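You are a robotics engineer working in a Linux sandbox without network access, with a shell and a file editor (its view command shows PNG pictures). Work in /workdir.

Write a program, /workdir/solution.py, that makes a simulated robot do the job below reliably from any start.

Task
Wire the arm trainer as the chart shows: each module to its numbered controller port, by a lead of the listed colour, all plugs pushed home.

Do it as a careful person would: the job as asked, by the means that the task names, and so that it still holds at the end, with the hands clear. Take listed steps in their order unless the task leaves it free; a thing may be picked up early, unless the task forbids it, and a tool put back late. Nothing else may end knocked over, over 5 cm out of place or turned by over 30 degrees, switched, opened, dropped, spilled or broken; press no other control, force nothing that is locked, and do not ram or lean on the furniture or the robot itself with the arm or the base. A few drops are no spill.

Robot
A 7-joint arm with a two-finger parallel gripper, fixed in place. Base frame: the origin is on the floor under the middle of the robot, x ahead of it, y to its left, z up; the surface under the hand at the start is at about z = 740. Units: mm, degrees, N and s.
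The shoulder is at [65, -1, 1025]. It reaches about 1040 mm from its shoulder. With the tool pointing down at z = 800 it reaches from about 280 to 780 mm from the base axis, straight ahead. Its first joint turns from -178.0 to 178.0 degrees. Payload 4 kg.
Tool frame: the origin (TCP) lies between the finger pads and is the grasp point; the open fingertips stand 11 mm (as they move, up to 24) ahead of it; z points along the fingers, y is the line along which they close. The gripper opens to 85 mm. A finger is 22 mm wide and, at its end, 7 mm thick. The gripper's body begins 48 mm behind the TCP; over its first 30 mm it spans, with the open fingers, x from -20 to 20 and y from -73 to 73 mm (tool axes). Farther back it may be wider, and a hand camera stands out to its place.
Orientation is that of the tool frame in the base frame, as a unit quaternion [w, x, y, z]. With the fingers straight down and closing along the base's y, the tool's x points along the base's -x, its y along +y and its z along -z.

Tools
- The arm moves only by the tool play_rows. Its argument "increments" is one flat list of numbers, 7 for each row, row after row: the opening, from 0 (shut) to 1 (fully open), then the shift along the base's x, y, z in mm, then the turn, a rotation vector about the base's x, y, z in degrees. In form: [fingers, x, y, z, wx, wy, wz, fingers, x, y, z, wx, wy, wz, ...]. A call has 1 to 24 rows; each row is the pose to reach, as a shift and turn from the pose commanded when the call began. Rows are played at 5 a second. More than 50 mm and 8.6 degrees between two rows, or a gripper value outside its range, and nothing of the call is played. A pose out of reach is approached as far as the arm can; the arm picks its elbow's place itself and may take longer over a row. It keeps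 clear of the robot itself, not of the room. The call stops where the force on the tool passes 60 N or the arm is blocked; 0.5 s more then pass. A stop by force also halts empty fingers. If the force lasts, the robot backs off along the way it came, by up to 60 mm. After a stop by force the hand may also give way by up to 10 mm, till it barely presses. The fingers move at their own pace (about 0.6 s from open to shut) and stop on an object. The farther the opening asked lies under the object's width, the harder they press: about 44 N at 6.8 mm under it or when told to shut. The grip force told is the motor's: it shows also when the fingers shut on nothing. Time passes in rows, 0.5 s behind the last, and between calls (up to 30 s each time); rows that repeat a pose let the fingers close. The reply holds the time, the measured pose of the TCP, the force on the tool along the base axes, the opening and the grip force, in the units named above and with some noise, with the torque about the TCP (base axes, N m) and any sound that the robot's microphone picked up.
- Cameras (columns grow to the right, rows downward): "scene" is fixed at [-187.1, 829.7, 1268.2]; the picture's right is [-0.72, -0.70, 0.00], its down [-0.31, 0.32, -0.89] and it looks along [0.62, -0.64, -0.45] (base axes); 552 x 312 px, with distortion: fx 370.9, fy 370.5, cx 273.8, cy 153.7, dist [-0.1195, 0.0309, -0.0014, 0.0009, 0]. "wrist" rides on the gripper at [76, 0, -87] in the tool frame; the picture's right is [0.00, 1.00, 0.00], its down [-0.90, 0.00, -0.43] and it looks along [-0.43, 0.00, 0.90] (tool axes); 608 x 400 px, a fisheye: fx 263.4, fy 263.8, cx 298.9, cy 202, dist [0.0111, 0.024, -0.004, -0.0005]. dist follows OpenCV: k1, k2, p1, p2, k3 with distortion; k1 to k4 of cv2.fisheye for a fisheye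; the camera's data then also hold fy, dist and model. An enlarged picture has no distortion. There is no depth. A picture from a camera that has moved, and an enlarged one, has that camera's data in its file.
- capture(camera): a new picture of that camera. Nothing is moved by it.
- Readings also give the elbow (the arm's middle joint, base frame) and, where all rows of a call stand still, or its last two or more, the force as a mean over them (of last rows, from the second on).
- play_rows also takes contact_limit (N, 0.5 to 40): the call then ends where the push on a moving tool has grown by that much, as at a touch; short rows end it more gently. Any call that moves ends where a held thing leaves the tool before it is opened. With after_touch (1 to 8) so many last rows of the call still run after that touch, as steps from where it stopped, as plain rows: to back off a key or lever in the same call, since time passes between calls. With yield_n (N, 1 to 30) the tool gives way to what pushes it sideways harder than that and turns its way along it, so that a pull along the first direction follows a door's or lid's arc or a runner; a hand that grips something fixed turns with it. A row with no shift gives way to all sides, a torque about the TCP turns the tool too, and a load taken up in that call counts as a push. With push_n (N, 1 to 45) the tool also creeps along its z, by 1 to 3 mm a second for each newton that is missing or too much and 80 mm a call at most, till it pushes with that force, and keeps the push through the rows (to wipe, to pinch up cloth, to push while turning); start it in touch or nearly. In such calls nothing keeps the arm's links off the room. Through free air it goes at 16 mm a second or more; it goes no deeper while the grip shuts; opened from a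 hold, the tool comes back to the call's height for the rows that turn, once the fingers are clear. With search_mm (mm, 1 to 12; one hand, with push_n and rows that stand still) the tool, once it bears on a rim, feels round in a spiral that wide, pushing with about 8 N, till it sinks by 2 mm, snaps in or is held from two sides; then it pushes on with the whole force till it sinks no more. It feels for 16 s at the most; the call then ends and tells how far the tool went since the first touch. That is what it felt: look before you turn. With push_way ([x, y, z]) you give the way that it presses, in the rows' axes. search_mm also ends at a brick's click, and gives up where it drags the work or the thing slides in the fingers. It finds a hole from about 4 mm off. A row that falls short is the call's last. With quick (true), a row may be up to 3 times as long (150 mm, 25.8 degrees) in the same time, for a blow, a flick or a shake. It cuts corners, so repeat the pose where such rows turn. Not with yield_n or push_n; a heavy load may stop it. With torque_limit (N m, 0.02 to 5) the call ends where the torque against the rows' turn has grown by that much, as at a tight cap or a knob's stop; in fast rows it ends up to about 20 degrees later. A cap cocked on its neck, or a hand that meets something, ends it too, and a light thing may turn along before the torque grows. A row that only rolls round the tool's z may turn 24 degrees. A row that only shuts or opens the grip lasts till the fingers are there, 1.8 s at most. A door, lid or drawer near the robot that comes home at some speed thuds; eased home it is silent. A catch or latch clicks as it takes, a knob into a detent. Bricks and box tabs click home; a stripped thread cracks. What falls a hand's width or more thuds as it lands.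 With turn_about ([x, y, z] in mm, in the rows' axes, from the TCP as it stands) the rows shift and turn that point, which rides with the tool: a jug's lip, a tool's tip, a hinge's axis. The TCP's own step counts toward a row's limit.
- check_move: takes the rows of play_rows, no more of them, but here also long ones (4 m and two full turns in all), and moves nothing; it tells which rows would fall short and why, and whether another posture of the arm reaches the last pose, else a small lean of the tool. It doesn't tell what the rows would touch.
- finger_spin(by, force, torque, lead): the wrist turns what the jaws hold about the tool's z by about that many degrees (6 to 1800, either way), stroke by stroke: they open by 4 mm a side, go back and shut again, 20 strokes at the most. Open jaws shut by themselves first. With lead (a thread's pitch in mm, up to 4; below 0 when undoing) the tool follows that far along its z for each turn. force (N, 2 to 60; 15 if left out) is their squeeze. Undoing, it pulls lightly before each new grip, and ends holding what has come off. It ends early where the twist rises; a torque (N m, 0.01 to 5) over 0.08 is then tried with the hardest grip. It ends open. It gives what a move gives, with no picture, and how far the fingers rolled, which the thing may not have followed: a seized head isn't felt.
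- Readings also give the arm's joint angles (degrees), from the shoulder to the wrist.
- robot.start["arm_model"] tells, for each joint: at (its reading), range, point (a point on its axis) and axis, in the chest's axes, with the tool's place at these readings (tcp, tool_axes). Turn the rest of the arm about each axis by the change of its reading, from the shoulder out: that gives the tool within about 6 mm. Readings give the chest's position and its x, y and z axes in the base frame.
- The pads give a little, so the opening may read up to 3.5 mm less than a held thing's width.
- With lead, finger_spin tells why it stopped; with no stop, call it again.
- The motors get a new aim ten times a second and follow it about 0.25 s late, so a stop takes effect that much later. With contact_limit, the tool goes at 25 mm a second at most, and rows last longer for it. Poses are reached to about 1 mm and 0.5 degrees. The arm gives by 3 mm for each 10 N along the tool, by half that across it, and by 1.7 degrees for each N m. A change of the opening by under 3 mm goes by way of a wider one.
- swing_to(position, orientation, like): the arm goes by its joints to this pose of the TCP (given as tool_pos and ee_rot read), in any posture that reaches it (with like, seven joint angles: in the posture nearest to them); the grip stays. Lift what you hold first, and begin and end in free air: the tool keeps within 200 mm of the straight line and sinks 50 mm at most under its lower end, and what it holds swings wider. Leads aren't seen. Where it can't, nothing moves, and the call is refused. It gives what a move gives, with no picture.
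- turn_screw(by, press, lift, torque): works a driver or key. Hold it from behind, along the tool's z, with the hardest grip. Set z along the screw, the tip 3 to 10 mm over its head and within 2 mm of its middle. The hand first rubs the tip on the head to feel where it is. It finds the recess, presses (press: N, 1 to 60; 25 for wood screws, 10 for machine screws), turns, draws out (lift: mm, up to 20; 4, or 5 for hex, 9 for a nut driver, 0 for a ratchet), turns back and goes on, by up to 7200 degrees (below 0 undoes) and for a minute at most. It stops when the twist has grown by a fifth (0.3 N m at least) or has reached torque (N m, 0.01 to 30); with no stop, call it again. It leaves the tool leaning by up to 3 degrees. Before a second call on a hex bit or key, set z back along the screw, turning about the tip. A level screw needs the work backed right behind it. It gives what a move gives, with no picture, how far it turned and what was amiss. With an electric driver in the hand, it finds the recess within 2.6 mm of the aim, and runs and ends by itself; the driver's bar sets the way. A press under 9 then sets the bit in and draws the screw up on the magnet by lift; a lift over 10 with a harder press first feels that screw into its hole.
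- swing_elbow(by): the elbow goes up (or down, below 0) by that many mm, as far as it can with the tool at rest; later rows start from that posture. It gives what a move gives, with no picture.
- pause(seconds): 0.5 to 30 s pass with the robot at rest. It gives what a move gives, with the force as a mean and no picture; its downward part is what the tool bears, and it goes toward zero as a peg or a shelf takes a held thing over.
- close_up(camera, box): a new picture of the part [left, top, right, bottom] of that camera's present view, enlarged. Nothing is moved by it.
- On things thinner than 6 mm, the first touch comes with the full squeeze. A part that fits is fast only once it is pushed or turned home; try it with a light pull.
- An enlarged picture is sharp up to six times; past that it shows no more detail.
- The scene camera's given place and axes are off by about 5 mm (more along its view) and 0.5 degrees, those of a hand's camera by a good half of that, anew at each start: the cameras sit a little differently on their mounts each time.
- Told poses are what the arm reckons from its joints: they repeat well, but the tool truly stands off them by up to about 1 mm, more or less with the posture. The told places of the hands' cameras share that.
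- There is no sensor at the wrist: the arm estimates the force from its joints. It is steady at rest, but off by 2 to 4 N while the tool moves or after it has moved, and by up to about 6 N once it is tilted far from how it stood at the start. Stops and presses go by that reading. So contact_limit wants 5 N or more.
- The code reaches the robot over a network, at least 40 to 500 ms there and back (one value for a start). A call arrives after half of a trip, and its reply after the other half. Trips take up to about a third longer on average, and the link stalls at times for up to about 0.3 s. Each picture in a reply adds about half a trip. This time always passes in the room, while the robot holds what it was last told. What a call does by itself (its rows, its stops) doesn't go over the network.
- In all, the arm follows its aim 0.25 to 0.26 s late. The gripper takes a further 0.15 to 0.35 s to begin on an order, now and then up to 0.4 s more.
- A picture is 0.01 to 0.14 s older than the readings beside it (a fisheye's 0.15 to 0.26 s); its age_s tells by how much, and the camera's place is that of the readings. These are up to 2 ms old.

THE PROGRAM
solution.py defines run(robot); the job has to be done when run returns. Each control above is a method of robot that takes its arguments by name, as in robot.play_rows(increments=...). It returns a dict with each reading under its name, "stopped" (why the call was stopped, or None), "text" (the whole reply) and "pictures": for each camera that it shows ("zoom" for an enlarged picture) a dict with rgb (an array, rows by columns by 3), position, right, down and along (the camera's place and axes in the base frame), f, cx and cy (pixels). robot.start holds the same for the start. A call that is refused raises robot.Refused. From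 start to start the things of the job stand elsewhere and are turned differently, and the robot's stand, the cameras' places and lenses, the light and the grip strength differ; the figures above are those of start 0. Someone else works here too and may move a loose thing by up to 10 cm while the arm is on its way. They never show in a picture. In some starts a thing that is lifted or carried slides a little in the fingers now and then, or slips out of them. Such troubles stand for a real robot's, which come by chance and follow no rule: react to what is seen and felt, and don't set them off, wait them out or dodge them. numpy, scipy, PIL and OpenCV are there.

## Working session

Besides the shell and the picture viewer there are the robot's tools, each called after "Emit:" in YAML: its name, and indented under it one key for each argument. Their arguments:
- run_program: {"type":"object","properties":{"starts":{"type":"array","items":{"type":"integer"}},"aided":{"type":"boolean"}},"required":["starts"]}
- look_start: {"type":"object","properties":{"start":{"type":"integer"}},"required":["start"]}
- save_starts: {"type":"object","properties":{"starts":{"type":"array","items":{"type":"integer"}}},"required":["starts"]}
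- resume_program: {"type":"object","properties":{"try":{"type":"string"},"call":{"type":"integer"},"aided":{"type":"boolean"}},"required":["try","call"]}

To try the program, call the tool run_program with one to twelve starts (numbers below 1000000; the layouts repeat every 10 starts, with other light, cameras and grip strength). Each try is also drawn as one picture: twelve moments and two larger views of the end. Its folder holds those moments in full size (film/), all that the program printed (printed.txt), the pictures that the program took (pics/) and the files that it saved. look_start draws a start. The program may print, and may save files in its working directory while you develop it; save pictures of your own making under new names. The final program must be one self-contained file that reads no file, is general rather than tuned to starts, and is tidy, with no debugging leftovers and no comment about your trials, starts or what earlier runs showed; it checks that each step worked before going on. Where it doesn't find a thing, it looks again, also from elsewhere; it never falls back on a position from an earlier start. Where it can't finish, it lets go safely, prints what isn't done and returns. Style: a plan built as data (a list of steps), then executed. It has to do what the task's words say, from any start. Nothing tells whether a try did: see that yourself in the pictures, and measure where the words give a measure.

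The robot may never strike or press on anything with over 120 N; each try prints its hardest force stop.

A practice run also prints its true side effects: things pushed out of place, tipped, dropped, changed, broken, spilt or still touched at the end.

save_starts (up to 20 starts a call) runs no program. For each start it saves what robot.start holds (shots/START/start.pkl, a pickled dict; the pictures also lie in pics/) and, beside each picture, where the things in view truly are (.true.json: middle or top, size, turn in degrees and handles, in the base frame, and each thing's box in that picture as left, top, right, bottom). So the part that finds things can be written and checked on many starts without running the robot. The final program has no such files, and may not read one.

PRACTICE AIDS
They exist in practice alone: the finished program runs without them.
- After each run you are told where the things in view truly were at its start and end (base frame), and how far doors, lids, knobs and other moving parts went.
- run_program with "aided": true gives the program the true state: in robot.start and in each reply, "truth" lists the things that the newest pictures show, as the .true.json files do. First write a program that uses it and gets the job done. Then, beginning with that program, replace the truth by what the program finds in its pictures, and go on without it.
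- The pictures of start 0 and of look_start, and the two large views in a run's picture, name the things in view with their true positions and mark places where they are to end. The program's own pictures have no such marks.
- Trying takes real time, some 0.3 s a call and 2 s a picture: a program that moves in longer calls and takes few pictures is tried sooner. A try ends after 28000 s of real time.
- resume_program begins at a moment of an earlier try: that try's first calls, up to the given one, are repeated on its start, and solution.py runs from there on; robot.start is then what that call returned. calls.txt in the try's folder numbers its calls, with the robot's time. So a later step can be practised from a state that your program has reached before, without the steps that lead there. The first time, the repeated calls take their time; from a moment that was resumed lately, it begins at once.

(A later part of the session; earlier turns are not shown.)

```bash
cd /workdir/dev; python summ.py '025*' | cut -c1-600; grep -c "TROUBLE" ../runs/025*/log.txt;  grep "SHORT\|SWING\|near the robot" ../runs/025*/log.txt | cut -c1-330 | head -60
```

```text
025_start70
  23@39s row8 : P25(-275,-52,h-0)g7 lay(51,12,h16) I12/176.[0.3] SWING48 P54(28,-9,h74)g17 I4/146.[0.3]
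  76@153s row6 : P78(-275,-19,h-0)g5 lay(-305,-45,h-179) I0/6.[-0.0] P105(-300,-33,h178)g10 I14/6x.[-0.0]
  133@272s row1 : P135(-275,53,h0)g7 lay(-296,-71,h-164) I1/16.[-0.5] P163(-296,-58,h-166)g5 I13/176.[0.0]
  185@386s row7 : P187(-274,125,h0)g9 lay(-364,-38,h-149) I18/6.[-0.3] SWING210 P216(-361,-33,h-179)g5 I2/-4n.[0.5?]
  238@504s row2 : P240(277,54,h180)g27 lay(-266,122,h56) put(-398,-73,h-134) SWING255 P261(-312,48,h53)g14 lay(-364,-72,h-164) I10/-34w.[0.3] P288(-320,-58,h117)g19 I3/6n.[0.1]
  311@678s row3 : P313(277,126,h179)g110 lay(-266,122,h56) put(-398,-73,h-134) SWING327 P333(-271,104,h94)g10 lay(-357,38,h-164) I11/6.[-1.4] P361(-331,29,h165)g6 I5/-24.[-0.0]
  383@855s row5 : P385(-275,-125,h0)g7 lay(320,118,h1) I15/176.[0.5] SWING408 P414(289,113,h29)g10 I9/-34.[0.0]
  436@976s row10: P438(276,-163,h180)g18 lay(295,92,h46) I8/-84n.[0.3] P467(241,63,h-4)g41 put(296,59,h1) P483(287,56,h-0)g10 I16/-44.[0.2] SWING502
  506@1136s row4 : P508(276,-91,h-180)g18 lay(278,75,h1) I7/156wxxx.w SWEEP546.w SWEEP560nxnxnxnx I7/176wn.[1.3?] P606(227,56,h41)g19 I17/-54.[-0.5]
  628@1339s row9 : P630(277,19,h180)g34 lay(-311,-141,h-74) put(-384,114,h106) P650(-324,-120,h-104)g13 lay(379,127,h31) I19/-84w.[-0.2] SWING673 P679(294,85,h34)g19 OPENING682 I6/-74.[-0.1?]
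  END cpu 130.35 real 4130.82 t 1521.5
025_start71
  23@39s row8 : P25(-277,-54,h0)g5 lay(60,2,h60) I12/-175.[-0.2] SWING48 P54(42,-43,h106)g15 I4/145.[0.0]
  76@152s row6 : P78(-277,18,h0)g5 lay(-306,-72,h-165) I0/15x.[0.0] P111(-306,-70,h-151)g16 I14/-5w.[-0.5]
  134@276s row1 : P136(-277,51,h-0)g10 lay(-305,64,h180) I1/-15.[-0.2] P164(-304,79,h167)g7 I13/175.[0.2]
  186@390s row7 : P188(-277,123,h0)g12 lay(-365,22,h-165) I18/5.[-0.1?] P216(-356,27,h162)g11 I2/-75.[0.6?]
  238@511s row2 : P240(274,53,h180)g27 lay(-264,129,h55) put(-400,-63,h-135) SWING255 P261(-275,68,h52)g6 lay(-366,-46,h180) I10/-15x.[-0.4] P294(-328,-47,h154)g15 I3/5.[-0.2]
  317@694s row3 : P319(275,126,h180)g22 lay(-264,129,h55) put(-400,-63,h-135) SWING333 P339(-312,29,h53)g19 lay(42,2,h-30) I11/-175n.[0.0] SWING361 P367(18,13,h-82)g69 put(50,11,h-30) P383(53,12,h-57)g9 I5/-25.[-0.8]
  405@906s row5 : P407(-277,-127,h-0)g5 lay(314,119,h-0) I15/-175.[0.2] SWING430 P436(295,123,h28)g7 I9/-55.[0.2]
  458@1030s row10: P460(275,-164,h-180)g18 lay(297,85,h30) I8/-85nxnxn.[0.2] SWING495 P501(240,53,h4)g41 put(288,77,h45) P517(285,76,h15)g16 I16/-45.[-0.2]
  539@1206s row4 : P541(273,-91,h180)g42 lay(-365,-148,h-105) put(-289,131,h75) P561(-288,132,h64)g5 lay(313,-84,h-45) I17/175.[0.9] <586 pop>w.[0.3] P603(318,-89,h-50)g10 I7/-175wn.[-0.8?]
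  625@1396s row9 : P627(273,18,h180)g34 lay(-259,-141,h-70) put(-357,132,h120) P646(-368,124,h103)g10 lay(382,136,h30) I19/-85w.[0.5] P674(287,80,h13)g0 I6/-75.[0.6]
  END cpu 127.83 real 3925.06 t 1567.5
025_start72
  23@38s row8 : P25(-275,-53,h0)g5 lay(60,1,h58) I12/-177.[0.1] SWING50 P56(29,-49,h74)g17 I4/143.[-0.0]
  78@159s row6 : P80(-275,20,h0)g10 lay(-308,-43,h178) I0/3.[0.1] HOOKED105 P116(-312,-50,h-159)g11 I14/-7w.[-0.0] HOOKED136 HOOKED141 HOOKED146
  153@322s row1 : P155(-275,92,h-0)g5 lay(-303,75,h178) I1/-17.[-0.3] P189(-303,59,h172)g12 I13/173 I13/-67.[0.3]
  216@460s row7 : P218(-275,126,h0)g7 lay(-363,69,h178) I18/3.[0.0] HOOKED242 SWING246 P252(-351,66,h147)g11 I2/-77.[0.2] HOOKED278 HOOKED285 HOOKED290 HOOKED297 HOOKED302 HOOKED309 **311 a cable has caught on the hand**
  317@682s row2 : P319(275,53,h180)g20 lay(-268,141,h58) put(-393,-57,h-152) P343(-393,-58,h-156)g5 lay(-360,-75,h-167) I10/-17.[0.4] P376(-358,-101,h-167)g7 OVER376 I3/-7.[-0.1]
  400@876s row3 : P402(275,125,h180)g108 lay(-268,125,h58) put(-394,-74,h-152) SWING418 P424(-394,-77,h-165)g5 lay(42,0,h-32) I11/-177x.[-0.0] P459(57,-1,h-38)g5 I5/-27w.[-0.3]
  481@1056s row5 : P483(-275,-125,h0)g5 lay(328,134,h13) I15/-77.[0.1] P512(264,116,h10)g12 I9/-37.[0.1]
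  542@1190s row10: P544(275,-163,h-180)g28 lay(-399,-136,h-117) put(-277,99,h43) P564(-278,100,h31)g5 lay(292,84,h28) I8/-157.[0.8] <591 pop>w.[0.7] SWING603 P609(253,67,h14)g10 I16/-37.[-0.2] HOOKED629 HOOKED634
  641@1411s row4 : P643(274,-91,h-180)g35 lay(-260,-119,h-62) put(-394,138,h118) P662(-265,-97,h-44)g9 lay(404,138,h28) I17/-87.[0.4] P692(329,96,h-19)g14 I7/-27.[0.5]
  714@1590s row9 : P716(276,-20,h180)g27 lay(-399,-137,h-117) put(-277,99,h43) P739(-278,101,h30)g5 lay(379,131,h28) I19/-87.[0.3] P771(292,84,h3)g7 I6/-87.[0.7]
  END cpu 121.76 real 4191.53 t 1782.6
025_start73 SWING13
  24@41s row8 : P26(-276,-52,h-0)g10 lay(-264,-79,h-166) I12/-6.[0.1] P53(-247,-84,h-172)g34 put(42,19,h15) P69(44,19,h35)g10 I4/135w.[0.0]
  91@188s row6 : P93(-275,20,h0)g10 lay(-306,-70,h-166) I0/4.[-0.0] P120(-300,-68,h-161)g10 I14/-15.[0.1]
  142@300s row1 : P144(-275,53,h0)g5 lay(-305,64,h180) I1/-15.[-0.1] SWING167 P173(-313,80,h148)g13 I13/175.[0.1]
  195@414s row7 : P197(-275,126,h0)g7 lay(-365,23,h-166) I18/4.[-0.1] P225(-359,24,h164)g10 I2/-75.[0.2]
  247@531s row2 : P249(276,53,h180)g20 lay(-257,141,h60) put(-391,-87,h-150) P269(-263,123,h88)g10 lay(-365,-45,h179) I10/-16.[0.1] SWING292 P298(-348,-55,h132)g4 OPENING301 OPENING304 **304 the fingers didn't close on the plug alo** UNPLUG310 OPENING314 OPENING317 **317 the fingers didn't close on the plug alo** P325(-319,-92,h153)g10 OPENING328 OPENING331 **331 the fingers didn't close on the plug alo** P339(-318,-91,h153)g10 OPENING342 OPENING345 **345 the fingers didn't close on the plug alo** UNPLUG351 OPENING355 OPENING358 **358 the fingers didn't close on the plug alo** P366(-318,-91,h1
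  433@1110s row3 : P435(323,114,h-179)g110 OPENING438 OPENING441 **441 the fingers didn't close on the plug alo** P449(323,151,h-179)g103 OPENING452 OPENING455 **455 the fingers didn't close on the plug alo** ABORT
025_start74 SWING13
  24@42s row8 : P26(-275,-53,h-0)g10 lay(60,3,h60) I12/-175.[0.3] SWING49 P55(38,-49,h109)g15 I4/145.[0.0]
  77@157s row6 : P79(-276,19,h0)g10 lay(-314,-47,h180) I0/5.[-0.5] P106(-316,-52,h-161)g16 I14/-15w.[-0.5?]
  128@272s row1 : P130(-276,52,h-0)g5 lay(-306,63,h180) I1/-15.[-0.2] P158(-315,76,h153)g14 I13/165.[0.1] SWING177
  181@391s row7 : P183(-275,126,h-0)g7 lay(-365,21,h-165) I18/5.[-0.7] P211(-360,26,h166)g6 I2/-75.[1.2] <232 pop>w.[0.0]
  247@533s row2 : P249(274,52,h180)g20 lay(-273,147,h60) put(-391,-56,h-150) P269(-274,131,h99)g10 lay(-340,-5,h150) I10/-15.[0.1] SWING292 P298(-328,-31,h115)g14 I3/-5.[0.1]
  320@708s row3 : P322(276,125,h180)g22 lay(-273,147,h60) put(-391,-56,h-150) SWING336 P342(-314,45,h58)g19 lay(-365,71,h180) I11/-5.[6.5?] P370(-330,65,h180)g15 OPENING373 I5/-25.[-0.2?]
  392@882s row5 : P394(-276,-126,h0)g5 lay(314,103,h-0) I15/175.[0.5] SWING417 P423(296,108,h15)g12 I9/-45.[-0.5]
  445@1004s row10: P447(274,-164,h-180)g28 lay(-259,-99,h-60) put(-391,130,h150) P466(-243,-69,h-36)g7 lay(271,112,h90) I16/-35.[-0.3] SWING489 P495(236,10,h60)g46 **498 the fingers landed on something** P506(237,10,h60)g46 **509 the fingers landed on something** P517(236,9,h61)g46 **520 the fingers landed on something** P528(236,9,h61)g46 OPENING532 OPENING535 **535 the fingers didn't close on the plug alo** UNPLUG541 <546 pop> lay(305,78,h15) I8/-85.[0.0] P571(241,67,h-1)g43 put(288,-143,h-45) P587(285,-140,h-47)g10 I16/-35w.[-0.1]
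  609@1386s row4 : P611(273,-92,h180)g35 lay(264,138,h105) put(338,-143,h-45) SWING626 P632(293,135,h104)g6 lay(305,-92,h-45) I17/175.[-0.1] P661(280,-67,h-107)g22 put(287,-92,h-45) P677(290,-92,h-75)g4 I7/-25w.[-0.1?]
  699@1606s row9 : P701(275,18,h-179)g27 lay(-259,-100,h-60) put(-391,130,h150) P720(-276,-57,h-64)g14 lay(382,137,h30) I19/-85.[-0.3] SWING743 P749(310,93,h40)g12 I6/-85.[0.1]
  END cpu 142.43 real 4309.71 t 1780.6
025_start75
  23@41s row8 : P25(-276,-54,h-0)g5 lay(43,3,h30) I12/-175xxxxx.[-0.1] P78(12,-31,h88)g17 I4/145w.[-0.1] SWING97
  101@193s row6 : P103(-276,18,h0)g5 lay(-306,-72,h-165) I0/15.[-0.2] P130(-307,-72,h-152)g16 I14/-5w.[0.3?]
  160@324s row1 : P162(-276,90,h0)g5 lay(-305,64,h180) I1/-15.[0.5] P189(-305,49,h179)g12 I13/175 I13/-65.[0.1]
  218@458s row7 : P220(-276,124,h0)g7 lay(-365,21,h-165) I18/5.[-0.2] SWING244 P250(-358,26,h164)g12 I2/-75.[1.0] <275 pop>w.[0.1]
  290@619s row2 : P292(275,52,h180)g27 lay(-263,145,h55) put(-399,-46,h-135) SWING307 P313(-396,-28,h-154)g10 OVER313 lay(-366,-64,h165) I10/85.[0.1] HOOKED339 P348(-351,-59,h148)g14 I3/5.[0.3]
  372@818s row3 : P374(275,123,h180)g20 lay(-263,145,h55) put(-399,-46,h-135) P396(-306,111,h40)g19 lay(-365,72,h180) I11/5wn.[-3.8?] P423(-297,62,h152)g14 I5/-15.[0.0]
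  445@1007s row5 : P447(-277,-127,h0)g5 lay(314,68,h-15) I15/165.[-0.5] SWING472 P478(303,66,h-7)g7 I9/-65.[0.1]
  502@1136s row10: P504(275,-164,h-180)g28 lay(265,136,h105) put(338,-144,h-45) SWING519 P525(331,-150,h-50)g5 lay(297,85,h30) I8/-85.[0.7] P553(235,84,h13)g18 I16/-45.[0.0]
  575@1320s row4 : P577(275,-93,h-180)g35 lay(260,127,h115) put(381,-136,h-45) SWING592 P598(282,110,h129)g6 lay(339,-77,h-45) I17/175.[0.2] P629(314,-56,h-87)g19 I7/-175wn.[0.9?]
  651@1512s row9 : P653(276,-20,h180)g35 lay(-395,-131,h-115) put(-271,131,h45) P673(-268,132,h39)g2 lay(382,135,h30) I19/-85.[0.3] P701(294,86,h21)g11 I6/-85.[-0.9?]
  END cpu 123.79 real 4254.14 t 1697.9
025_start76
  23@38s row8 : P25(-276,-53,h-0)g5 lay(43,19,h14) I12/174.[0.2] SWING50 P56(29,-6,h75)g12 I4/134.[-0.3]
  78@157s row6 : P80(-275,19,h0)g5 lay(-306,-71,h-166) I0/4.w.[0.2] P115(-294,-60,h-128)g27 put(-306,-71,h-166) P131(-308,-70,h-153)g16 I14/-16.[-0.2] SWING152
  156@334s row1 : P158(-275,90,h-0)g5 lay(-305,65,h179) I1/-16.[-0.2] P188(-305,53,h175)g12 I13/164.[0.3] SWING207
  211@457s row7 : P213(-275,124,h0)g7 lay(-347,125,h149) I18/-66.[0.2] SWING236 P242(-344,119,h140)g10 I2/4wnxn.[-0.1?] SWING268
  272@591s row2 : P274(275,52,h179)g20 lay(-256,141,h59) put(-391,-87,h-151) P294(-390,-86,h-152)g5 lay(-365,-45,h179) I10/-26.[0.1] P323(-369,-69,h178)g7 I3/-6.[-0.2]
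  345@776s row3 : P347(275,123,h180)g108 lay(-257,141,h59) put(-391,-87,h-151) SWING365 P371(-389,-87,h-161)g5 lay(42,2,h-31) I11/174w.[0.0] P400(52,7,h-29)g16 I5/-26w.[0.3]
  422@949s row5 : P424(-276,-126,h0)g5 lay(306,76,h-1) I15/174.[-0.0] SWING447 P453(258,67,h12)g16 I9/-36w.[-0.3]
  475@1074s row10: P477(275,-164,h180)g28 lay(-393,-133,h-116) put(-279,106,h44) P497(-279,109,h36)g5 lay(281,101,h29) I8/-156.[0.9] <523 pop>w SWEEP525n.[1.0] <543 pop>w.[0.9] <557 pop> I8/-86.[-0.2] P577(237,58,h15)g16 I16/-46.[-0.7]
  601@1337s row4 : P603(275,-54,h180)g27 lay(-393,-133,h-116) put(-279,107,h44) P624(-276,108,h67)g10 lay(321,-78,h-31) I17/174.[-0.2] P652(298,-62,h-77)g20 put(270,-94,h-46) P668(272,-91,h-72)g14 I7/-16wnxnxn.w SWEEP695n.w SWEEP709n. I7/174wnxn.[3.0?] HOOKED743 HOOKED748
  757@1652s row9 : P759(275,-20,h180)g27 lay(-393,-132,h-116) put(-279,107,h44) P779(-275,99,h52)g10 lay(383,134,h29) I19/-86.[0.1] P807(294,106,h22)g10 I6/-76.[0.2]
  END cpu 138.70 real 4599.17 t 1836.7
025_start77
  23@39s row8 : P25(-275,-53,h0)g5 lay(51,11,h14) I12/174x.[0.1] SWING53 P59(35,-13,h69)g12 I4/134.[0.1]
  81@158s row6 : P83(-275,19,h0)g5 lay(-306,-71,h-166) I0/4.[-0.2] P110(-299,-70,h-160)g11 I14/-15.[0.1]
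  132@270s row1 : P134(-275,91,h0)g5 lay(-305,65,h180) I1/-15.[0.1] P162(-305,52,h176)g12 I13/175.[-0.2] SWING181
  185@386s row7 : P187(-275,124,h0)g7 OPENING190 OPENING193 **193 the fingers didn't close on the plug alo** P201(-250,62,h-14)g7 OPENING204 OPENING207 **207 the fingers didn't close on the plug alo** P215(-249,62,h-14)g7 OPENING218 OPENING221 **221 the fingers didn't close on the plug alo** P231(-249,62,h-15)g7 OPENING234 OPENING237 **237 the fingers didn't close on the plug alo** P245(-249,62,h-15)g34 OPENING248 OPENING251 **251 the fingers didn't close on the plug alo** P259(-249,62,h-15)g55 OPENING262 OPENING265 **265 the fingers didn't close on the plug alo** P273(-249,62,h-14)g7 OPENING2
025_start78
  23@44s row8 : P25(-275,-53,h-0)g10 lay(51,10,h43) I12/-177.[0.0] P53(33,-25,h78)g19 I4/143.[0.4] SWING72
  76@175s row6 : P78(-275,19,h0)g10 lay(-307,-47,h178) I0/3.[-0.6] P105(-307,-52,h-174)g15 I14/-7wn.[-0.2]
  127@304s row1 : P129(-275,91,h0)g10 lay(-304,71,h178) I1/-17.[-0.3] P157(-308,56,h174)g12 I13/173.[0.0] SWING176
  180@440s row7 : P182(-275,125,h0)g7 lay(-363,65,h178) I18/-57.[0.5] SWING205 P211(-362,64,h160)g10 I2/3n.[-0.3?]
  233@578s row2 : P235(275,52,h180)g27 lay(-392,-79,h-122) put(-268,121,h28) P256(-267,112,h48)g6 lay(-331,12,h148) I10/-37.[-0.1] P283(-300,15,h155)g6 I3/3.[0.1]
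  305@770s row3 : P307(275,125,h180)g20 lay(-260,146,h58) put(-384,-54,h-152) SWING322 P328(-292,92,h56)g11 lay(42,1,h-32) I11/173w.[0.1] P356(14,4,h-79)g69 OVER356 put(51,9,h-32) P372(51,13,h-56)g12 OPENING375 **379 a move was stopped: stopped in row 5: th** P387(59,36,h-25)g10 I5/-27w.[-0.2]
  409@1034s row5 : P411(-275,-126,h0)g5 lay(317,111,h-2) I15/173.[-0.0] SWING434 P440(299,117,h23)g7 I9/-57.[-0.0]
  462@1173s row10: P464(274,-164,h-180)g28 lay(277,138,h103) put(343,-144,h-47) SWING479 P485(288,120,h75)g5 lay(291,86,h43) I8/-87.[0.3] P513(234,64,h-2)g11 I16/-37.[-0.1]
  535@1371s row4 : P537(274,-91,h-180)g35 lay(265,124,h113) put(369,-120,h-47) SWING552 P558(284,110,h138)g8 lay(328,-76,h-47) I17/173.[0.3] P587(306,-54,h-88)g34 put(320,-68,h-47) P603(322,-68,h-71)g9 I7/143w.[0.1]
  626@1618s row9 : P628(275,-20,h180)g35 lay(-396,-107,h-117) put(-277,130,h43) P649(-273,122,h64)g10 lay(377,135,h28) I19/-87w.[0.0] P677(312,121,h12)g10 OPENING680 OPENING683 **683 the fingers didn't close on the plug alo** P691(344,130,h17)g12 I6/-87.[-0.5]
  END cpu 131.53 real 4378.89 t 1854.4
025_start79
  23@39s row8 : P25(-275,-52,h-0)g7 lay(59,2,h59) I12/-176.[-0.2] P53(43,-42,h70)g14 I4/14.[0.0] SWING72
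  76@158s row6 : P78(-275,19,h0)g10 lay(-307,-68,h-166) I0/14.[0.1] P105(-308,-69,h-154)g16 I14/-6.[0.0]
  127@272s row1 : P129(-275,54,h-0)g5 lay(-304,68,h179) I1/-16.[0.1] P157(-317,70,h155)g13 I13/174.[-0.5] SWING176
  180@390s row7 : P182(-275,125,h-0)g12 lay(-364,27,h-166) I18/4.[0.3] P210(-358,28,h162)g11 I2/-76n.[0.1?]
  232@509s row2 : P234(274,52,h-180)g27 lay(-289,128,h64) put(-392,-83,h-136) SWING249 P255(-306,79,h60)g10 lay(-366,-76,h-166) I10/-16.[-0.2] P282(-327,-67,h127)g19 I3/4.[0.5]
  304@682s row3 : P306(276,124,h180)g22 lay(-289,127,h64) put(-392,-84,h-136) SWING321 P327(-396,-76,h-137)g10 OPENING330 lay(-339,0,h-151) I11/4.[-0.3] P356(-319,32,h-140)g13 I5/-16.[-0.0]
  378@864s row5 : P380(-276,-125,h0)g7 lay(316,115,h-1) I15/174.[-0.3] SWING403 P409(296,120,h25)g7 I9/-56.[-0.3]
  431@987s row10: P433(275,-163,h-180)g18 lay(298,81,h29) I8/-86.[0.4?] P462(242,51,h-4)g41 put(290,56,h-1) P478(287,55,h-1)g15 I16/-46.[-0.0] SWING497
  501@1148s row4 : P503(275,-92,h-180)g42 lay(-366,-144,h-106) put(-286,135,h74) P523(-287,135,h63)g4 lay(321,-80,h-46) I17/174.[0.1] P551(316,-81,h-49)g5 I7/-176nxn.[5.6?]
  578@1322s row9 : P580(275,-20,h-179)g34 lay(-284,-145,h-76) put(-354,136,h104) P600(-355,135,h90)g10 lay(385,130,h44) I19/-86w.[-0.1] SWING623 P629(328,95,h27)g15 I6/-76n.[-0.2]
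  END cpu 117.50 real 3784.39 t 1500.7
../runs/025_start70/log.txt:0
../runs/025_start71/log.txt:0
../runs/025_start72/log.txt:1
../runs/025_start73/log.txt:12
../runs/025_start74/log.txt:4
../runs/025_start75/log.txt:0
../runs/025_start76/log.txt:0
../runs/025_start77/log.txt:12
../runs/025_start78/log.txt:2
../runs/025_start79/log.txt:0
../runs/025_start70/log.txt:[48] SWING [450.7, 180.4, 1065.9] from [450.7, 180.4, 1065.9] [51.3, 6.6, 35.7, 99.1, -12.8, 61.9, 32.8]
../runs/025_start70/log.txt:[210] SWING [450.4, 181.1, 1065.3] from [450.4, 181.1, 1065.3] [57.4, 7.0, 42.8, 99.3, -14.2, 62.2, 33.8]
../runs/025_start70/log.txt:[255] SWING [450.5, 180.1, 1065.5] from [450.5, 180.1, 1065.5] [60.7, 7.2, 46.5, 99.5, -14.5, 62.2, 34.5]
../runs/025_start70/log.txt:[327] SWING [450.1, 180.9, 1066.0] from [450.1, 180.9, 1066.0] [86.4, 24.9, 94.8, 99.8, -38.5, 74.7, 58.8]
../runs/025_start70/log.txt:[408] SWING [450.4, 179.6, 1065.9] from [450.4, 179.6, 1065.9] [82.4, 12.9, 77.1, 100.1, -24.7, 65.6, 45.4]
../runs/025_start70/log.txt:[502] SWING [450.5, 180.9, 1065.6] from [450.5, 180.9, 1065.6] [-16.9, 10.1, -44.0, 97.1, 2.8, 60.6, 17.4]
../runs/025_start70/log.txt:[673] SWING [450.4, 180.5, 1066.0] from [450.4, 180.5, 1066.0] [-37.9, 34.4, -94.6, 96.5, 38.7, 71.9, -16.2]
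../runs/025_start71/log.txt:[48] SWING [459.6, 172.2, 1067.6] from [459.6, 172.2, 1067.6] [49.9, 7.7, 37.0, 97.7, -14.6, 63.3, 36.9]
../runs/025_start71/log.txt:[255] SWING [459.5, 172.2, 1066.8] from [459.5, 172.2, 1066.8] [66.1, 9.5, 56.9, 98.5, -18.9, 64.0, 41.6]
../runs/025_start71/log.txt:[333] SWING [459.6, 172.8, 1067.2] from [459.6, 172.8, 1067.2] [58.4, 7.9, 46.7, 98.6, -16.1, 62.7, 38.5]
../runs/025_start71/log.txt:[361] SWING [458.5, 172.3, 1067.5] from [458.5, 172.3, 1067.5] [78.9, 39.2, 107.1, 98.5, 127.4, -90.1, -105.2]
../runs/025_start71/log.txt:[430] SWING [458.3, 172.7, 1066.8] from [458.3, 172.7, 1066.8] [82.4, 18.7, 85.4, 99.2, -32.5, 70.1, 55.1]
../runs/025_start71/log.txt:[495] SWING [459.6, 172.5, 1066.8] from [459.6, 172.5, 1066.8] [-12.4, 9.7, -35.8, 96.2, -0.7, 61.0, 23.2]
../runs/025_start72/log.txt:[50] SWING [506.3, 137.6, 1067.1] from [506.3, 137.6, 1067.1] [51.4, 15.6, 53.5, 92.5, -26.3, 68.5, 54.9]
../runs/025_start72/log.txt:[246] SWING [505.1, 138.3, 1066.3] from [505.1, 138.3, 1066.3] [39.0, 13.1, 35.7, 92.1, -19.9, 66.3, 48.9]
../runs/025_start72/log.txt:[418] SWING [505.9, 136.8, 1067.1] from [505.9, 136.8, 1067.1] [63.3, 23.3, 76.4, 92.5, -37.5, 75.4, 65.8]
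../runs/025_start72/log.txt:[603] SWING [506.1, 137.1, 1067.2] from [506.1, 137.1, 1067.2] [65.2, 27.0, 83.1, 92.5, -42.0, 78.8, 69.3]
../runs/025_start73/log.txt:[13] SWING [516.1, 106.4, 1065.5] from [516.1, 106.4, 1065.5] [36.1, 14.3, 38.6, 91.3, -22.1, 67.8, 53.1]
../runs/025_start73/log.txt:[167] SWING [515.9, 105.6, 1066.9] from [515.9, 105.6, 1066.9] [38.1, 14.0, 40.8, 91.8, -22.2, 67.2, 53.7]
../runs/025_start73/log.txt:[292] SWING [515.9, 106.0, 1066.6] from [515.9, 106.0, 1066.6] [35.7, 13.9, 37.9, 91.5, -21.7, 67.3, 52.4]
../runs/025_start74/log.txt:[13] SWING [499.9, 81.4, 1065.4] from [499.9, 81.4, 1065.4] [46.2, 13.6, 55.1, 94.9, -25.7, 69.0, 59.9]
../runs/025_start74/log.txt:[49] SWING [499.9, 80.7, 1066.3] from [499.9, 80.7, 1066.3] [32.8, 11.0, 36.6, 94.6, -20.0, 66.7, 54.4]
../runs/025_start74/log.txt:[177] SWING [500.3, 81.0, 1066.1] from [500.3, 81.0, 1066.1] [34.7, 11.0, 39.2, 95.1, -21.0, 66.4, 55.2]
../runs/025_start74/log.txt:[292] SWING [500.9, 81.5, 1066.4] from [500.9, 81.5, 1066.4] [37.3, 11.5, 42.2, 94.8, -21.4, 66.9, 55.7]
../runs/025_start74/log.txt:[336] SWING [500.3, 81.5, 1066.3] from [500.3, 81.5, 1066.3] [39.3, 12.0, 45.2, 94.7, -22.4, 67.6, 56.7]
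../runs/025_start74/log.txt:[417] SWING [500.8, 80.9, 1065.3] from [500.8, 80.9, 1065.3] [56.4, 18.7, 72.3, 95.0, -32.9, 73.0, 67.0]
../runs/025_start74/log.txt:[489] SWING [499.9, 81.5, 1065.4] from [499.9, 81.5, 1065.4] [-49.7, 37.1, -91.5, 92.4, 36.6, 72.8, 2.3]
../runs/025_start74/log.txt:[626] SWING [499.7, 81.1, 1067.0] from [499.7, 81.1, 1067.0] [-32.4, 14.7, -45.2, 92.6, 1.5, 63.4, 34.4]
../runs/025_start74/log.txt:[743] SWING [500.4, 81.4, 1065.9] from [500.4, 81.4, 1065.9] [-33.1, 15.2, -46.3, 92.5, 2.1, 63.4, 33.9]
../runs/025_start75/log.txt:[97] SWING [456.7, 104.6, 1066.6] from [456.7, 104.6, 1066.6] [44.1, 4.7, 40.6, 101.2, -15.3, 63.7, 47.2]
../runs/025_start75/log.txt:[244] SWING [456.5, 104.8, 1066.3] from [456.5, 104.8, 1066.3] [45.0, 4.3, 41.2, 101.7, -15.0, 63.0, 46.7]
../runs/025_start75/log.txt:[307] SWING [457.1, 104.4, 1065.4] from [457.1, 104.4, 1065.4] [57.0, 6.2, 56.0, 101.1, -17.8, 64.9, 50.0]
../runs/025_start75/log.txt:[472] SWING [455.8, 105.1, 1066.2] from [455.8, 105.1, 1066.2] [45.7, 4.9, 42.2, 101.1, -15.3, 64.0, 47.0]
../runs/025_start75/log.txt:[519] SWING [455.9, 104.5, 1065.4] from [455.9, 104.5, 1065.4] [-53.7, 21.3, -82.5, 98.5, 17.9, 64.1, 14.0]
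../runs/025_start75/log.txt:[592] SWING [455.8, 104.6, 1065.4] from [455.8, 104.6, 1065.4] [-51.3, 39.2, -102.0, 98.6, 40.4, 74.9, -8.0]
../runs/025_start76/log.txt:[50] SWING [531.5, 93.3, 1066.3] from [531.5, 93.3, 1066.3] [43.2, 18.6, 53.7, 89.6, -29.5, 71.1, 61.3]
../runs/025_start76/log.txt:[152] SWING [532.9, 93.3, 1066.9] from [532.9, 93.3, 1066.9] [-41.1, 33.0, -76.8, 85.9, 29.1, 70.7, 10.7]
../runs/025_start76/log.txt:[207] SWING [531.3, 93.3, 1066.4] from [531.3, 93.3, 1066.4] [34.4, 16.4, 40.5, 89.1, -24.5, 69.1, 56.4]
../runs/025_start76/log.txt:[236] SWING [531.3, 93.1, 1066.6] from [531.3, 93.1, 1066.6] [34.2, 16.1, 39.9, 89.2, -23.8, 68.8, 56.2]
../runs/025_start76/log.txt:[268] SWING [531.8, 93.4, 1066.3] from [531.8, 93.4, 1066.3] [-41.2, 32.2, -76.1, 86.4, 28.2, 70.0, 11.2]
../runs/025_start76/log.txt:[365] SWING [532.5, 92.6, 1066.1] from [532.5, 92.6, 1066.1] [51.8, 24.8, 71.5, 89.2, -38.7, 77.2, 69.3]
../runs/025_start76/log.txt:[447] SWING [531.3, 93.3, 1066.4] from [531.3, 93.3, 1066.4] [52.4, 24.3, 71.3, 89.6, -38.0, 76.3, 68.6]
../runs/025_start77/log.txt:[53] SWING [530.9, 105.1, 1066.7] from [530.9, 105.1, 1066.7] [40.2, 17.5, 46.5, 88.7, -26.0, 70.0, 56.7]
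../runs/025_start77/log.txt:[181] SWING [530.6, 106.1, 1066.7] from [530.6, 106.1, 1066.7] [34.9, 16.1, 38.7, 89.1, -23.5, 68.4, 53.9]
../runs/025_start77/log.txt:[339] SWING [437.8, 195.9, 1066.7] from [437.8, 195.9, 1066.7] [64.3, 5.9, 46.8, 100.5, -13.5, 61.4, 32.4]
../runs/025_start77/log.txt:[354] SWING [623.9, 14.4, 1065.7] from [623.9, 14.4, 1065.7] [-25.6, 32.0, -37.3, 67.9, 8.6, 73.2, 38.8]
../runs/025_start78/log.txt:[72] SWING [462.5, 109.9, 1066.5] from [462.5, 109.9, 1066.5] [43.6, 6.0, 40.6, 99.9, -16.7, 64.4, 48.8]
../runs/025_start78/log.txt:[176] SWING [462.5, 110.0, 1067.2] from [462.5, 110.0, 1067.2] [46.4, 6.2, 43.8, 99.9, -17.1, 64.8, 49.3]
../runs/025_start78/log.txt:[205] SWING [462.4, 109.3, 1066.1] from [462.4, 109.3, 1066.1] [39.9, 5.9, 36.5, 99.9, -16.2, 64.2, 48.4]
../runs/025_start78/log.txt:[322] SWING [462.4, 109.6, 1067.1] from [462.4, 109.6, 1067.1] [55.5, 7.1, 54.7, 100.1, -18.9, 65.4, 51.7]
../runs/025_start78/log.txt:[434] SWING [462.7, 109.3, 1066.4] from [462.7, 109.3, 1066.4] [59.9, 8.1, 60.3, 100.0, -20.2, 66.1, 52.8]
../runs/025_start78/log.txt:[479] SWING [462.5, 109.2, 1066.5] from [462.5, 109.2, 1066.5] [-52.3, 27.1, -88.0, 97.4, 25.6, 66.5, 7.8]
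../runs/025_start78/log.txt:[552] SWING [462.1, 108.1, 1067.2] from [462.1, 108.1, 1067.2] [-49.6, 39.6, -101.1, 97.2, 40.8, 75.6, -6.8]
../runs/025_start79/log.txt:[72] SWING [451.8, 174.1, 1066.2] from [451.8, 174.1, 1066.2] [-40.2, 23.8, -82.2, 96.8, 23.7, 64.3, 0.9]
../runs/025_start79/log.txt:[176] SWING [451.1, 174.1, 1066.7] from [451.1, 174.1, 1066.7] [56.1, 6.8, 43.0, 99.3, -15.1, 62.8, 37.8]
../runs/025_start79/log.txt:[249] SWING [451.3, 174.4, 1067.0] from [451.3, 174.4, 1067.0] [55.7, 7.0, 42.5, 99.0, -14.9, 63.1, 37.5]
../runs/025_start79/log.txt:[321] SWING [451.4, 174.8, 1066.3] from [451.4, 174.8, 1066.3] [58.5, 7.4, 46.0, 99.1, -15.8, 63.3, 38.6]
../runs/025_start79/log.txt:[403] SWING [451.2, 174.1, 1066.1] from [451.2, 174.1, 1066.1] [73.3, 9.4, 64.6, 99.8, -20.1, 64.2, 43.2]
../runs/025_start79/log.txt:[497] SWING [450.0, 174.4, 1067.0] from [450.0, 174.4, 1067.0] [-18.6, 9.7, -43.6, 97.1, 0.7, 61.0, 22.2]
../runs/025_start79/log.txt:[623] SWING [451.0, 174.2, 1067.2] from [451.0, 174.2, 1067.2] [-18.5, 9.8, -43.7, 97.0, 1.1, 61.1, 21.7]
```

```bash
cd /workdir; cat dev/lg.sh; grep -n "stopped" runs/025_start73/log.txt | cut -c1-300 | tail -12;  sh dev/lg.sh 025_start73 296 320 all | cut -c1-250
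```

```text
#!/bin/bash
# lg.sh RUN lo hi [all]
if [ -z "$4" ]; then F='^\[[0-9]*\]   \.\.'; else F='blob\|seated'; fi
awk -F'[][]' -v a=$2 -v b=$3 '$2>=a && $2<=b' /workdir/runs/$1/log.txt | grep -v "$F" | sed 's/real [0-9]* //; s/stopped in row/STOP/; s/: the force on.*//' | cut -c1-${W:-190}
9:[11]   .. play_rows 24 t 23.80 real 33 p [599.9, 192.1, 803.8] F [0.7, -0.2, 3.1] o 25.60 q [29, 50, 18, 78, -16, 55, 113] stopped in row 16: the force on the tool changed by as much as was asked; the commanded po
96:[40]   .. play_rows 10 t 80.60 real 161 p [519.5, 118.6, 816.5] F [3.3, 0.4, 2.3] o 12.00 q [15, 62, 38, 74, -53, 97, -18] stopped in row 10: the force on the tool changed by as much as was asked; the commanded po
194:[80]   .. play_rows 10 t 172.00 real 398 p [584.6, 195.4, 817.6] F [0.5, 0.8, 2.3] o 12.00 q [46, 65, 26, 56, 9, 83, 58] stopped in row 10: the force on the tool changed by as much as was asked; the commanded po
259:[107]   .. play_rows 10 t 226.30 real 534 p [545.3, 217.8, 819.1] F [3.3, 1.4, 1.8] o 12.00 q [22, 66, 36, 60, -55, 100, -26] stopped in row 8: the force on the tool changed by as much as was asked; the commanded pos
318:[131]   .. play_rows 10 t 282.00 real 700 p [594.4, 40.3, 816.2] F [2.5, 0.3, 2.7] o 12.00 q [1, 67, 34, 57, -54, 101, -28] stopped in row 10: the force on the tool changed by as much as was asked; the commanded po
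387:[159]   .. play_rows 10 t 342.50 real 864 p [569.0, 244.9, 818.5] F [2.6, 1.5, -0.3] o 12.00 q [28, 61, 42, 71, -64, 89, -37] stopped in row 8: the force on the tool changed by as much as was asked; the commanded pos
449:[184]   .. play_rows 10 t 396.50 real 1022 p [656.1, 312.1, 819.0] F [-2.3, -0.1, 3.3] o 12.00 q [50, 66, 13, 52, 30, 70, 74] stopped in row 10: the force on the tool changed by as much as was asked; the commanded po
521:[212]   .. play_rows 10 t 458.80 real 1189 p [523.0, 281.2, 815.7] F [1.7, 2.0, 4.2] o 12.00 q [34, 65, 44, 65, -62, 98, -28] stopped in row 10: the force on the tool changed by as much as was asked; the commanded po
583:[236]   .. play_rows 10 t 512.20 real 1345 p [548.4, 186.7, 816.5] F [1.1, 1.1, 1.3] o 12.00 q [23, 44, 31, 119, -98, 54, -37] stopped in row 10: the force on the tool changed by as much as was asked; the commanded po
712:[284]   .. play_rows 10 t 633.30 real 1655 p [438.0, 193.8, 817.1] F [1.8, 1.0, 2.6] o 12.00 q [28, 52, 41, 102, -62, 83, -16] stopped in row 10: the force on the tool changed by as much as was asked; the commanded po
768:[301]   .. play_rows 2 t 665.70 real 1718 p [474.1, 364.3, 804.2] F [3.5, -1.8, 0.8] o 0.00 q [-11, 59, -49, 112, -44, 1, 132] stopped in row 1: the force on the tool passed its limit at 205 N (the readings are from a
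[296] deck [0.18, 0.05, 0.0] 0.02 marks 492
[297]   .. play_rows 11 t 659.90 p [309.5, 340.9, 843.1] F [1.2, 0.7, 2.0] o 24.80 q [-13, 52, -64, 135, -52, -14, 114]
[298] fit near [-0.06, -2.21, 0.0] [0.0, 0.0, -1.75] 0.83 far [-2.17, -2.2, 2.76] [0.51, 11.66, -1.48] 1.24
[298] pick green [-348.23, -54.97, -21.24] head 132.40 grasp 4 16.86 3.81 4.02 pitch 11.67
[299]   .. play_rows 7 t 662.90 p [317.1, 382.4, 793.5] F [2.4, 1.1, 3.1] o 34.00 q [-3, 60, -42, 115, -41, 21, 126]
[300]   .. play_rows 4 t 664.30 p [317.6, 383.1, 778.5] F [2.4, 1.1, 3.1] o 34.00 q [-3, 62, -43, 115, -41, 19, 128]
[301]   .. play_rows 2 t 665.70 p [474.1, 364.3, 804.2] F [3.5, -1.8, 0.8] o 0.00 q [-11, 59, -49, 112, -44, 1, 132] STOP 1
[301] OPENING 0.00
[302]   .. play_rows 2 t 671.50 p [472.6, 367.5, 821.4] F [0.7, 2.5, 0.3] o 0.00 q [-12, 59, -49, 111, -44, 7, 132]
[303]   .. play_rows 2 t 672.50 p [472.5, 367.8, 824.2] F [0.5, 1.9, 0.2] o 0.00 q [-12, 58, -49, 111, -44, 7, 131]
[304]   .. play_rows 2 t 678.30 p [472.5, 367.9, 824.2] F [0.7, 1.7, 0.3] o 0.00 q [-12, 58, -49, 111, -44, 7, 131]
[304] OPENING 0.00
[304] TROUBLE the fingers didn't close on the plug alone
[305]   .. play_rows 2 t 684.10 p [472.5, 367.9, 824.2] F [0.3, 1.6, 0.7] o 0.00 q [-12, 58, -49, 111, -44, 7, 131]
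[306]   .. play_rows 24 t 690.10 p [472.8, 367.5, 960.0] F [1.4, 0.9, 0.1] o 0.00 q [-8, 35, -40, 106, -45, 29, 116]
[307]   .. play_rows 9 t 692.60 p [516.0, 105.8, 1066.7] F [-1.0, 0.5, 1.3] o 0.00 q [2, 13, -6, 90, -10, 65, 42]
[310] deck [-50.46, 16.28, 0.0] -1.15 marks 495
[310] UNPLUG 10
[311]   .. play_rows 19 t 700.00 p [427.7, 219.2, 845.5] F [1.4, 1.0, 0.4] o 0.00 q [8, 42, 4, 103, -45, 63, -34]
[312]   .. play_rows 2 t 701.00 p [421.0, 229.6, 830.1] F [1.4, 0.6, 1.8] o 0.00 q [9, 43, 3, 104, -47, 61, -34]
[313]   .. play_rows 7 t 703.00 p [413.4, 245.3, 811.1] F [1.8, -0.2, 2.0] o 0.00 q [10, 45, 2, 105, -49, 57, -32]
[314]   .. play_rows 2 t 708.80 p [413.6, 245.1, 811.3] F [1.4, -0.1, 1.5] o 0.00 q [10, 45, 2, 105, -49, 57, -32]
[314] OPENING 0.00
[315]   .. play_rows 2 t 714.60 p [413.6, 245.0, 811.3] F [1.6, -0.1, 2.0] o 0.00 q [10, 45, 2, 105, -49, 57, -32]
[316]   .. play_rows 2 t 715.60 p [413.6, 245.3, 814.0] F [1.5, 0.3, -0.1] o 0.00 q [10, 45, 2, 105, -49, 58, -33]
[317]   .. play_rows 2 t 721.40 p [413.7, 245.3, 814.0] F [1.5, 0.7, 0.8] o 0.00 q [10, 45, 2, 105, -49, 58, -33]
[317] OPENING 0.00
[317] TROUBLE the fingers didn't close on the plug alone
[318]   .. play_rows 2 t 727.20 p [413.7, 245.3, 814.0] F [1.5, 0.5, 1.1] o 0.00 q [10, 45, 2, 105, -49, 58, -33]
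[319]   .. play_rows 24 t 733.50 p [413.9, 244.8, 960.7] F [1.4, 1.0, -1.0] o 0.00 q [12, 29, 4, 99, -42, 74, -49]
[320]   .. play_rows 16 t 737.30 p [515.8, 106.1, 1066.0] F [-0.3, 0.1, 0.2] o 0.00 q [2, 13, -6, 91, -9, 64, 42]
```

```bash
cd /workdir; sh dev/lg.sh 025_start77 178 209 all | cut -c1-250; grep OPENING runs/025*/log.txt | cut -c1-100
```

```text
[178]   .. play_rows 9 t 374.00 p [650.1, 334.3, 844.8] F [3.5, -2.4, 0.6] o 24.80 q [58, 66, 31, 50, 14, 69, 81]
[179] height 13 -0.18 1.05 felt -0.69
[180]   .. play_rows 24 t 379.80 p [650.1, 333.2, 959.8] F [1.3, -2.2, -0.6] o 24.80 q [56, 59, 30, 42, 15, 81, 88]
[181]   .. play_rows 14 t 383.20 p [530.6, 106.1, 1066.7] F [1.1, -0.7, -0.3] o 24.80 q [35, 16, 39, 89, -24, 68, 54]
[181] SWING [530.6, 106.1, 1066.7] from [530.6, 106.1, 1066.7] [34.9, 16.1, 38.7, 89.1, -23.5, 68.4, 53.9]
[182]   .. swing_to 0 t 385.90 p [530.9, 106.0, 1066.9] F [0.4, -1.9, 0.8] o 24.80 q [6, 15, -1, 88, -11, 66, 43]
[185] deck [-0.02, 0.11, 0.0] -0.01 marks 549
[185] STEP row 7 of the chart (blue lead) [[-38.0, -21.0, 0.0], [-135.0, 8.0, 0.0]] [[-275.0, 163.0, -24.0], [-275.0, 125.0, -24.0]]
[186]   .. play_rows 14 t 393.30 p [455.5, 504.7, 841.4] F [-0.2, -0.7, 2.3] o 29.50 q [90, 71, 60, 56, -16, 71, -87]
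[187] fit near [0.56, -0.35, 0.0] [0.0, 0.0, -0.39] 1.18 far [0.47, -0.36, 0.19] [-0.4, 1.28, -0.29] 1.19
[187] pick blue [-274.7, 124.46, -24.0] head 0.08 grasp 7 -0.89 0.00 0.00 pitch 0.00
[188]   .. play_rows 4 t 395.30 p [491.4, 482.2, 789.7] F [2.1, -2.0, 2.5] o 29.50 q [92, 84, 64, 55, -11, 67, -95]
[189]   .. play_rows 5 t 396.90 p [491.5, 482.7, 774.3] F [2.3, -2.6, 2.7] o 29.50 q [92, 85, 64, 54, -11, 67, -96]
[190]   .. play_rows 2 t 398.20 p [373.5, 384.9, 915.5] F [20.5, -14.6, -18.4] o 0.00 q [94, 84, 66, 47, 3, 109, -95] STOP 1
[190] OPENING 0.00
[191]   .. play_rows 2 t 404.00 p [342.3, 418.5, 943.7] F [3.7, -2.6, 1.6] o 0.00 q [99, 80, 66, 48, 3, 108, -96]
[192]   .. play_rows 2 t 405.00 p [342.3, 418.7, 946.9] F [3.3, -2.2, 0.3] o 0.00 q [99, 79, 66, 48, 3, 108, -96]
[193]   .. play_rows 2 t 410.80 p [342.3, 418.7, 946.9] F [3.8, -1.7, 2.9] o 0.00 q [99, 79, 66, 48, 3, 108, -96]
[193] OPENING 0.00
[193] TROUBLE the fingers didn't close on the plug alone
[194]   .. play_rows 2 t 416.70 p [342.3, 418.7, 946.9] F [2.5, -1.7, 1.8] o 0.00 q [99, 79, 66, 48, 3, 108, -96]
[195]   .. play_rows 3 t 417.90 p [342.2, 418.6, 960.2] F [0.8, -2.7, 0.8] o 0.00 q [99, 78, 66, 48, 4, 108, -95]
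[196]   .. play_rows 16 t 422.00 p [530.9, 105.6, 1066.9] F [-0.7, 0.1, 1.7] o 0.00 q [15, 14, 11, 89, -15, 66, 46]
[199] deck [3.69, 1.62, 0.0] -0.12 marks 515
[200]   .. play_rows 16 t 434.50 p [444.1, 451.5, 840.7] F [2.1, -0.7, 2.4] o 0.00 q [89, 71, 61, 58, -17, 78, -96]
[201] fit near [-0.36, -1.18, 0.0] [0.0, 0.0, -0.36] 1.18 far [-0.31, -1.16, -0.19] [-0.68, 0.63, -0.33] 1.22
[201] pick blue [-249.56, 61.52, -24.0] head -14.41 grasp 7 -0.89 0.00 0.00 pitch 0.00
[202]   .. play_rows 4 t 436.60 p [472.5, 421.2, 790.2] F [3.4, -1.5, 1.1] o 0.00 q [90, 83, 64, 57, -12, 76, -102]
[203]   .. play_rows 5 t 438.20 p [472.4, 422.6, 773.6] F [2.0, -2.8, 1.6] o 0.00 q [90, 84, 63, 56, -13, 76, -103]
[204]   .. play_rows 2 t 444.00 p [472.3, 422.7, 773.8] F [2.2, -2.6, 1.7] o 0.00 q [90, 84, 63, 56, -13, 76, -103]
[204] OPENING 0.00
[205]   .. play_rows 2 t 449.80 p [472.3, 422.7, 773.8] F [1.5, -2.0, 2.5] o 0.00 q [90, 84, 63, 56, -13, 76, -103]
[206]   .. play_rows 2 t 450.80 p [472.3, 422.5, 777.1] F [0.6, -1.4, 3.1] o 0.00 q [90, 84, 63, 56, -12, 76, -103]
[207]   .. play_rows 2 t 456.60 p [472.3, 422.4, 776.9] F [3.0, -1.5, 0.8] o 0.00 q [90, 84, 63, 56, -12, 76, -103]
[207] OPENING 0.00
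[207] TROUBLE the fingers didn't close on the plug alone
[208]   .. play_rows 2 t 462.50 p [472.3, 422.4, 776.9] F [2.3, -1.4, 2.4] o 0.00 q [90, 84, 63, 56, -12, 76, -103]
[209]   .. play_rows 24 t 470.40 p [472.7, 422.4, 959.9] F [2.0, -1.6, 0.9] o 0.00 q [90, 69, 68, 54, -6, 86, -92]
runs/025_start70/log.txt:[682] OPENING 17.20
runs/025_start73/log.txt:[301] OPENING 0.00
runs/025_start73/log.txt:[304] OPENING 0.00
runs/025_start73/log.txt:[314] OPENING 0.00
runs/025_start73/log.txt:[317] OPENING 0.00
runs/025_start73/log.txt:[328] OPENING 0.00
runs/025_start73/log.txt:[331] OPENING 0.00
runs/025_start73/log.txt:[342] OPENING 0.00
runs/025_start73/log.txt:[345] OPENING 0.00
runs/025_start73/log.txt:[355] OPENING 0.00
runs/025_start73/log.txt:[358] OPENING 0.00
runs/025_start73/log.txt:[369] OPENING 0.00
runs/025_start73/log.txt:[372] OPENING 0.00
runs/025_start73/log.txt:[383] OPENING 0.00
runs/025_start73/log.txt:[386] OPENING 0.00
runs/025_start73/log.txt:[397] OPENING 0.00
runs/025_start73/log.txt:[400] OPENING 0.00
runs/025_start73/log.txt:[411] OPENING 0.00
runs/025_start73/log.txt:[414] OPENING 0.00
runs/025_start73/log.txt:[424] OPENING 0.00
runs/025_start73/log.txt:[427] OPENING 0.00
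runs/025_start73/log.txt:[438] OPENING 0.00
runs/025_start73/log.txt:[441] OPENING 0.00
runs/025_start73/log.txt:[452] OPENING 0.00
runs/025_start73/log.txt:[455] OPENING 0.00
runs/025_start74/log.txt:[373] OPENING 16.80
runs/025_start74/log.txt:[532] OPENING 0.00
runs/025_start74/log.txt:[535] OPENING 0.00
runs/025_start77/log.txt:[190] OPENING 0.00
runs/025_start77/log.txt:[193] OPENING 0.00
runs/025_start77/log.txt:[204] OPENING 0.00
runs/025_start77/log.txt:[207] OPENING 0.00
runs/025_start77/log.txt:[218] OPENING 0.00
runs/025_start77/log.txt:[221] OPENING 0.00
runs/025_start77/log.txt:[234] OPENING 0.00
runs/025_start77/log.txt:[237] OPENING 0.00
runs/025_start77/log.txt:[248] OPENING 0.00
runs/025_start77/log.txt:[251] OPENING 0.00
runs/025_start77/log.txt:[262] OPENING 0.00
runs/025_start77/log.txt:[265] OPENING 0.00
runs/025_start77/log.txt:[276] OPENING 0.00
runs/025_start77/log.txt:[279] OPENING 0.00
runs/025_start77/log.txt:[290] OPENING 0.00
runs/025_start77/log.txt:[293] OPENING 0.00
runs/025_start77/log.txt:[305] OPENING 0.00
runs/025_start77/log.txt:[308] OPENING 0.00
runs/025_start77/log.txt:[319] OPENING 0.00
runs/025_start77/log.txt:[322] OPENING 0.00
runs/025_start77/log.txt:[333] OPENING 0.00
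runs/025_start77/log.txt:[336] OPENING 0.00
runs/025_start77/log.txt:[348] OPENING 0.00
runs/025_start77/log.txt:[351] OPENING 0.00
runs/025_start78/log.txt:[375] OPENING 17.70
runs/025_start78/log.txt:[680] OPENING 1.60
runs/025_start78/log.txt:[683] OPENING 2.10
runs/025_start79/log.txt:[330] OPENING 16.80
```

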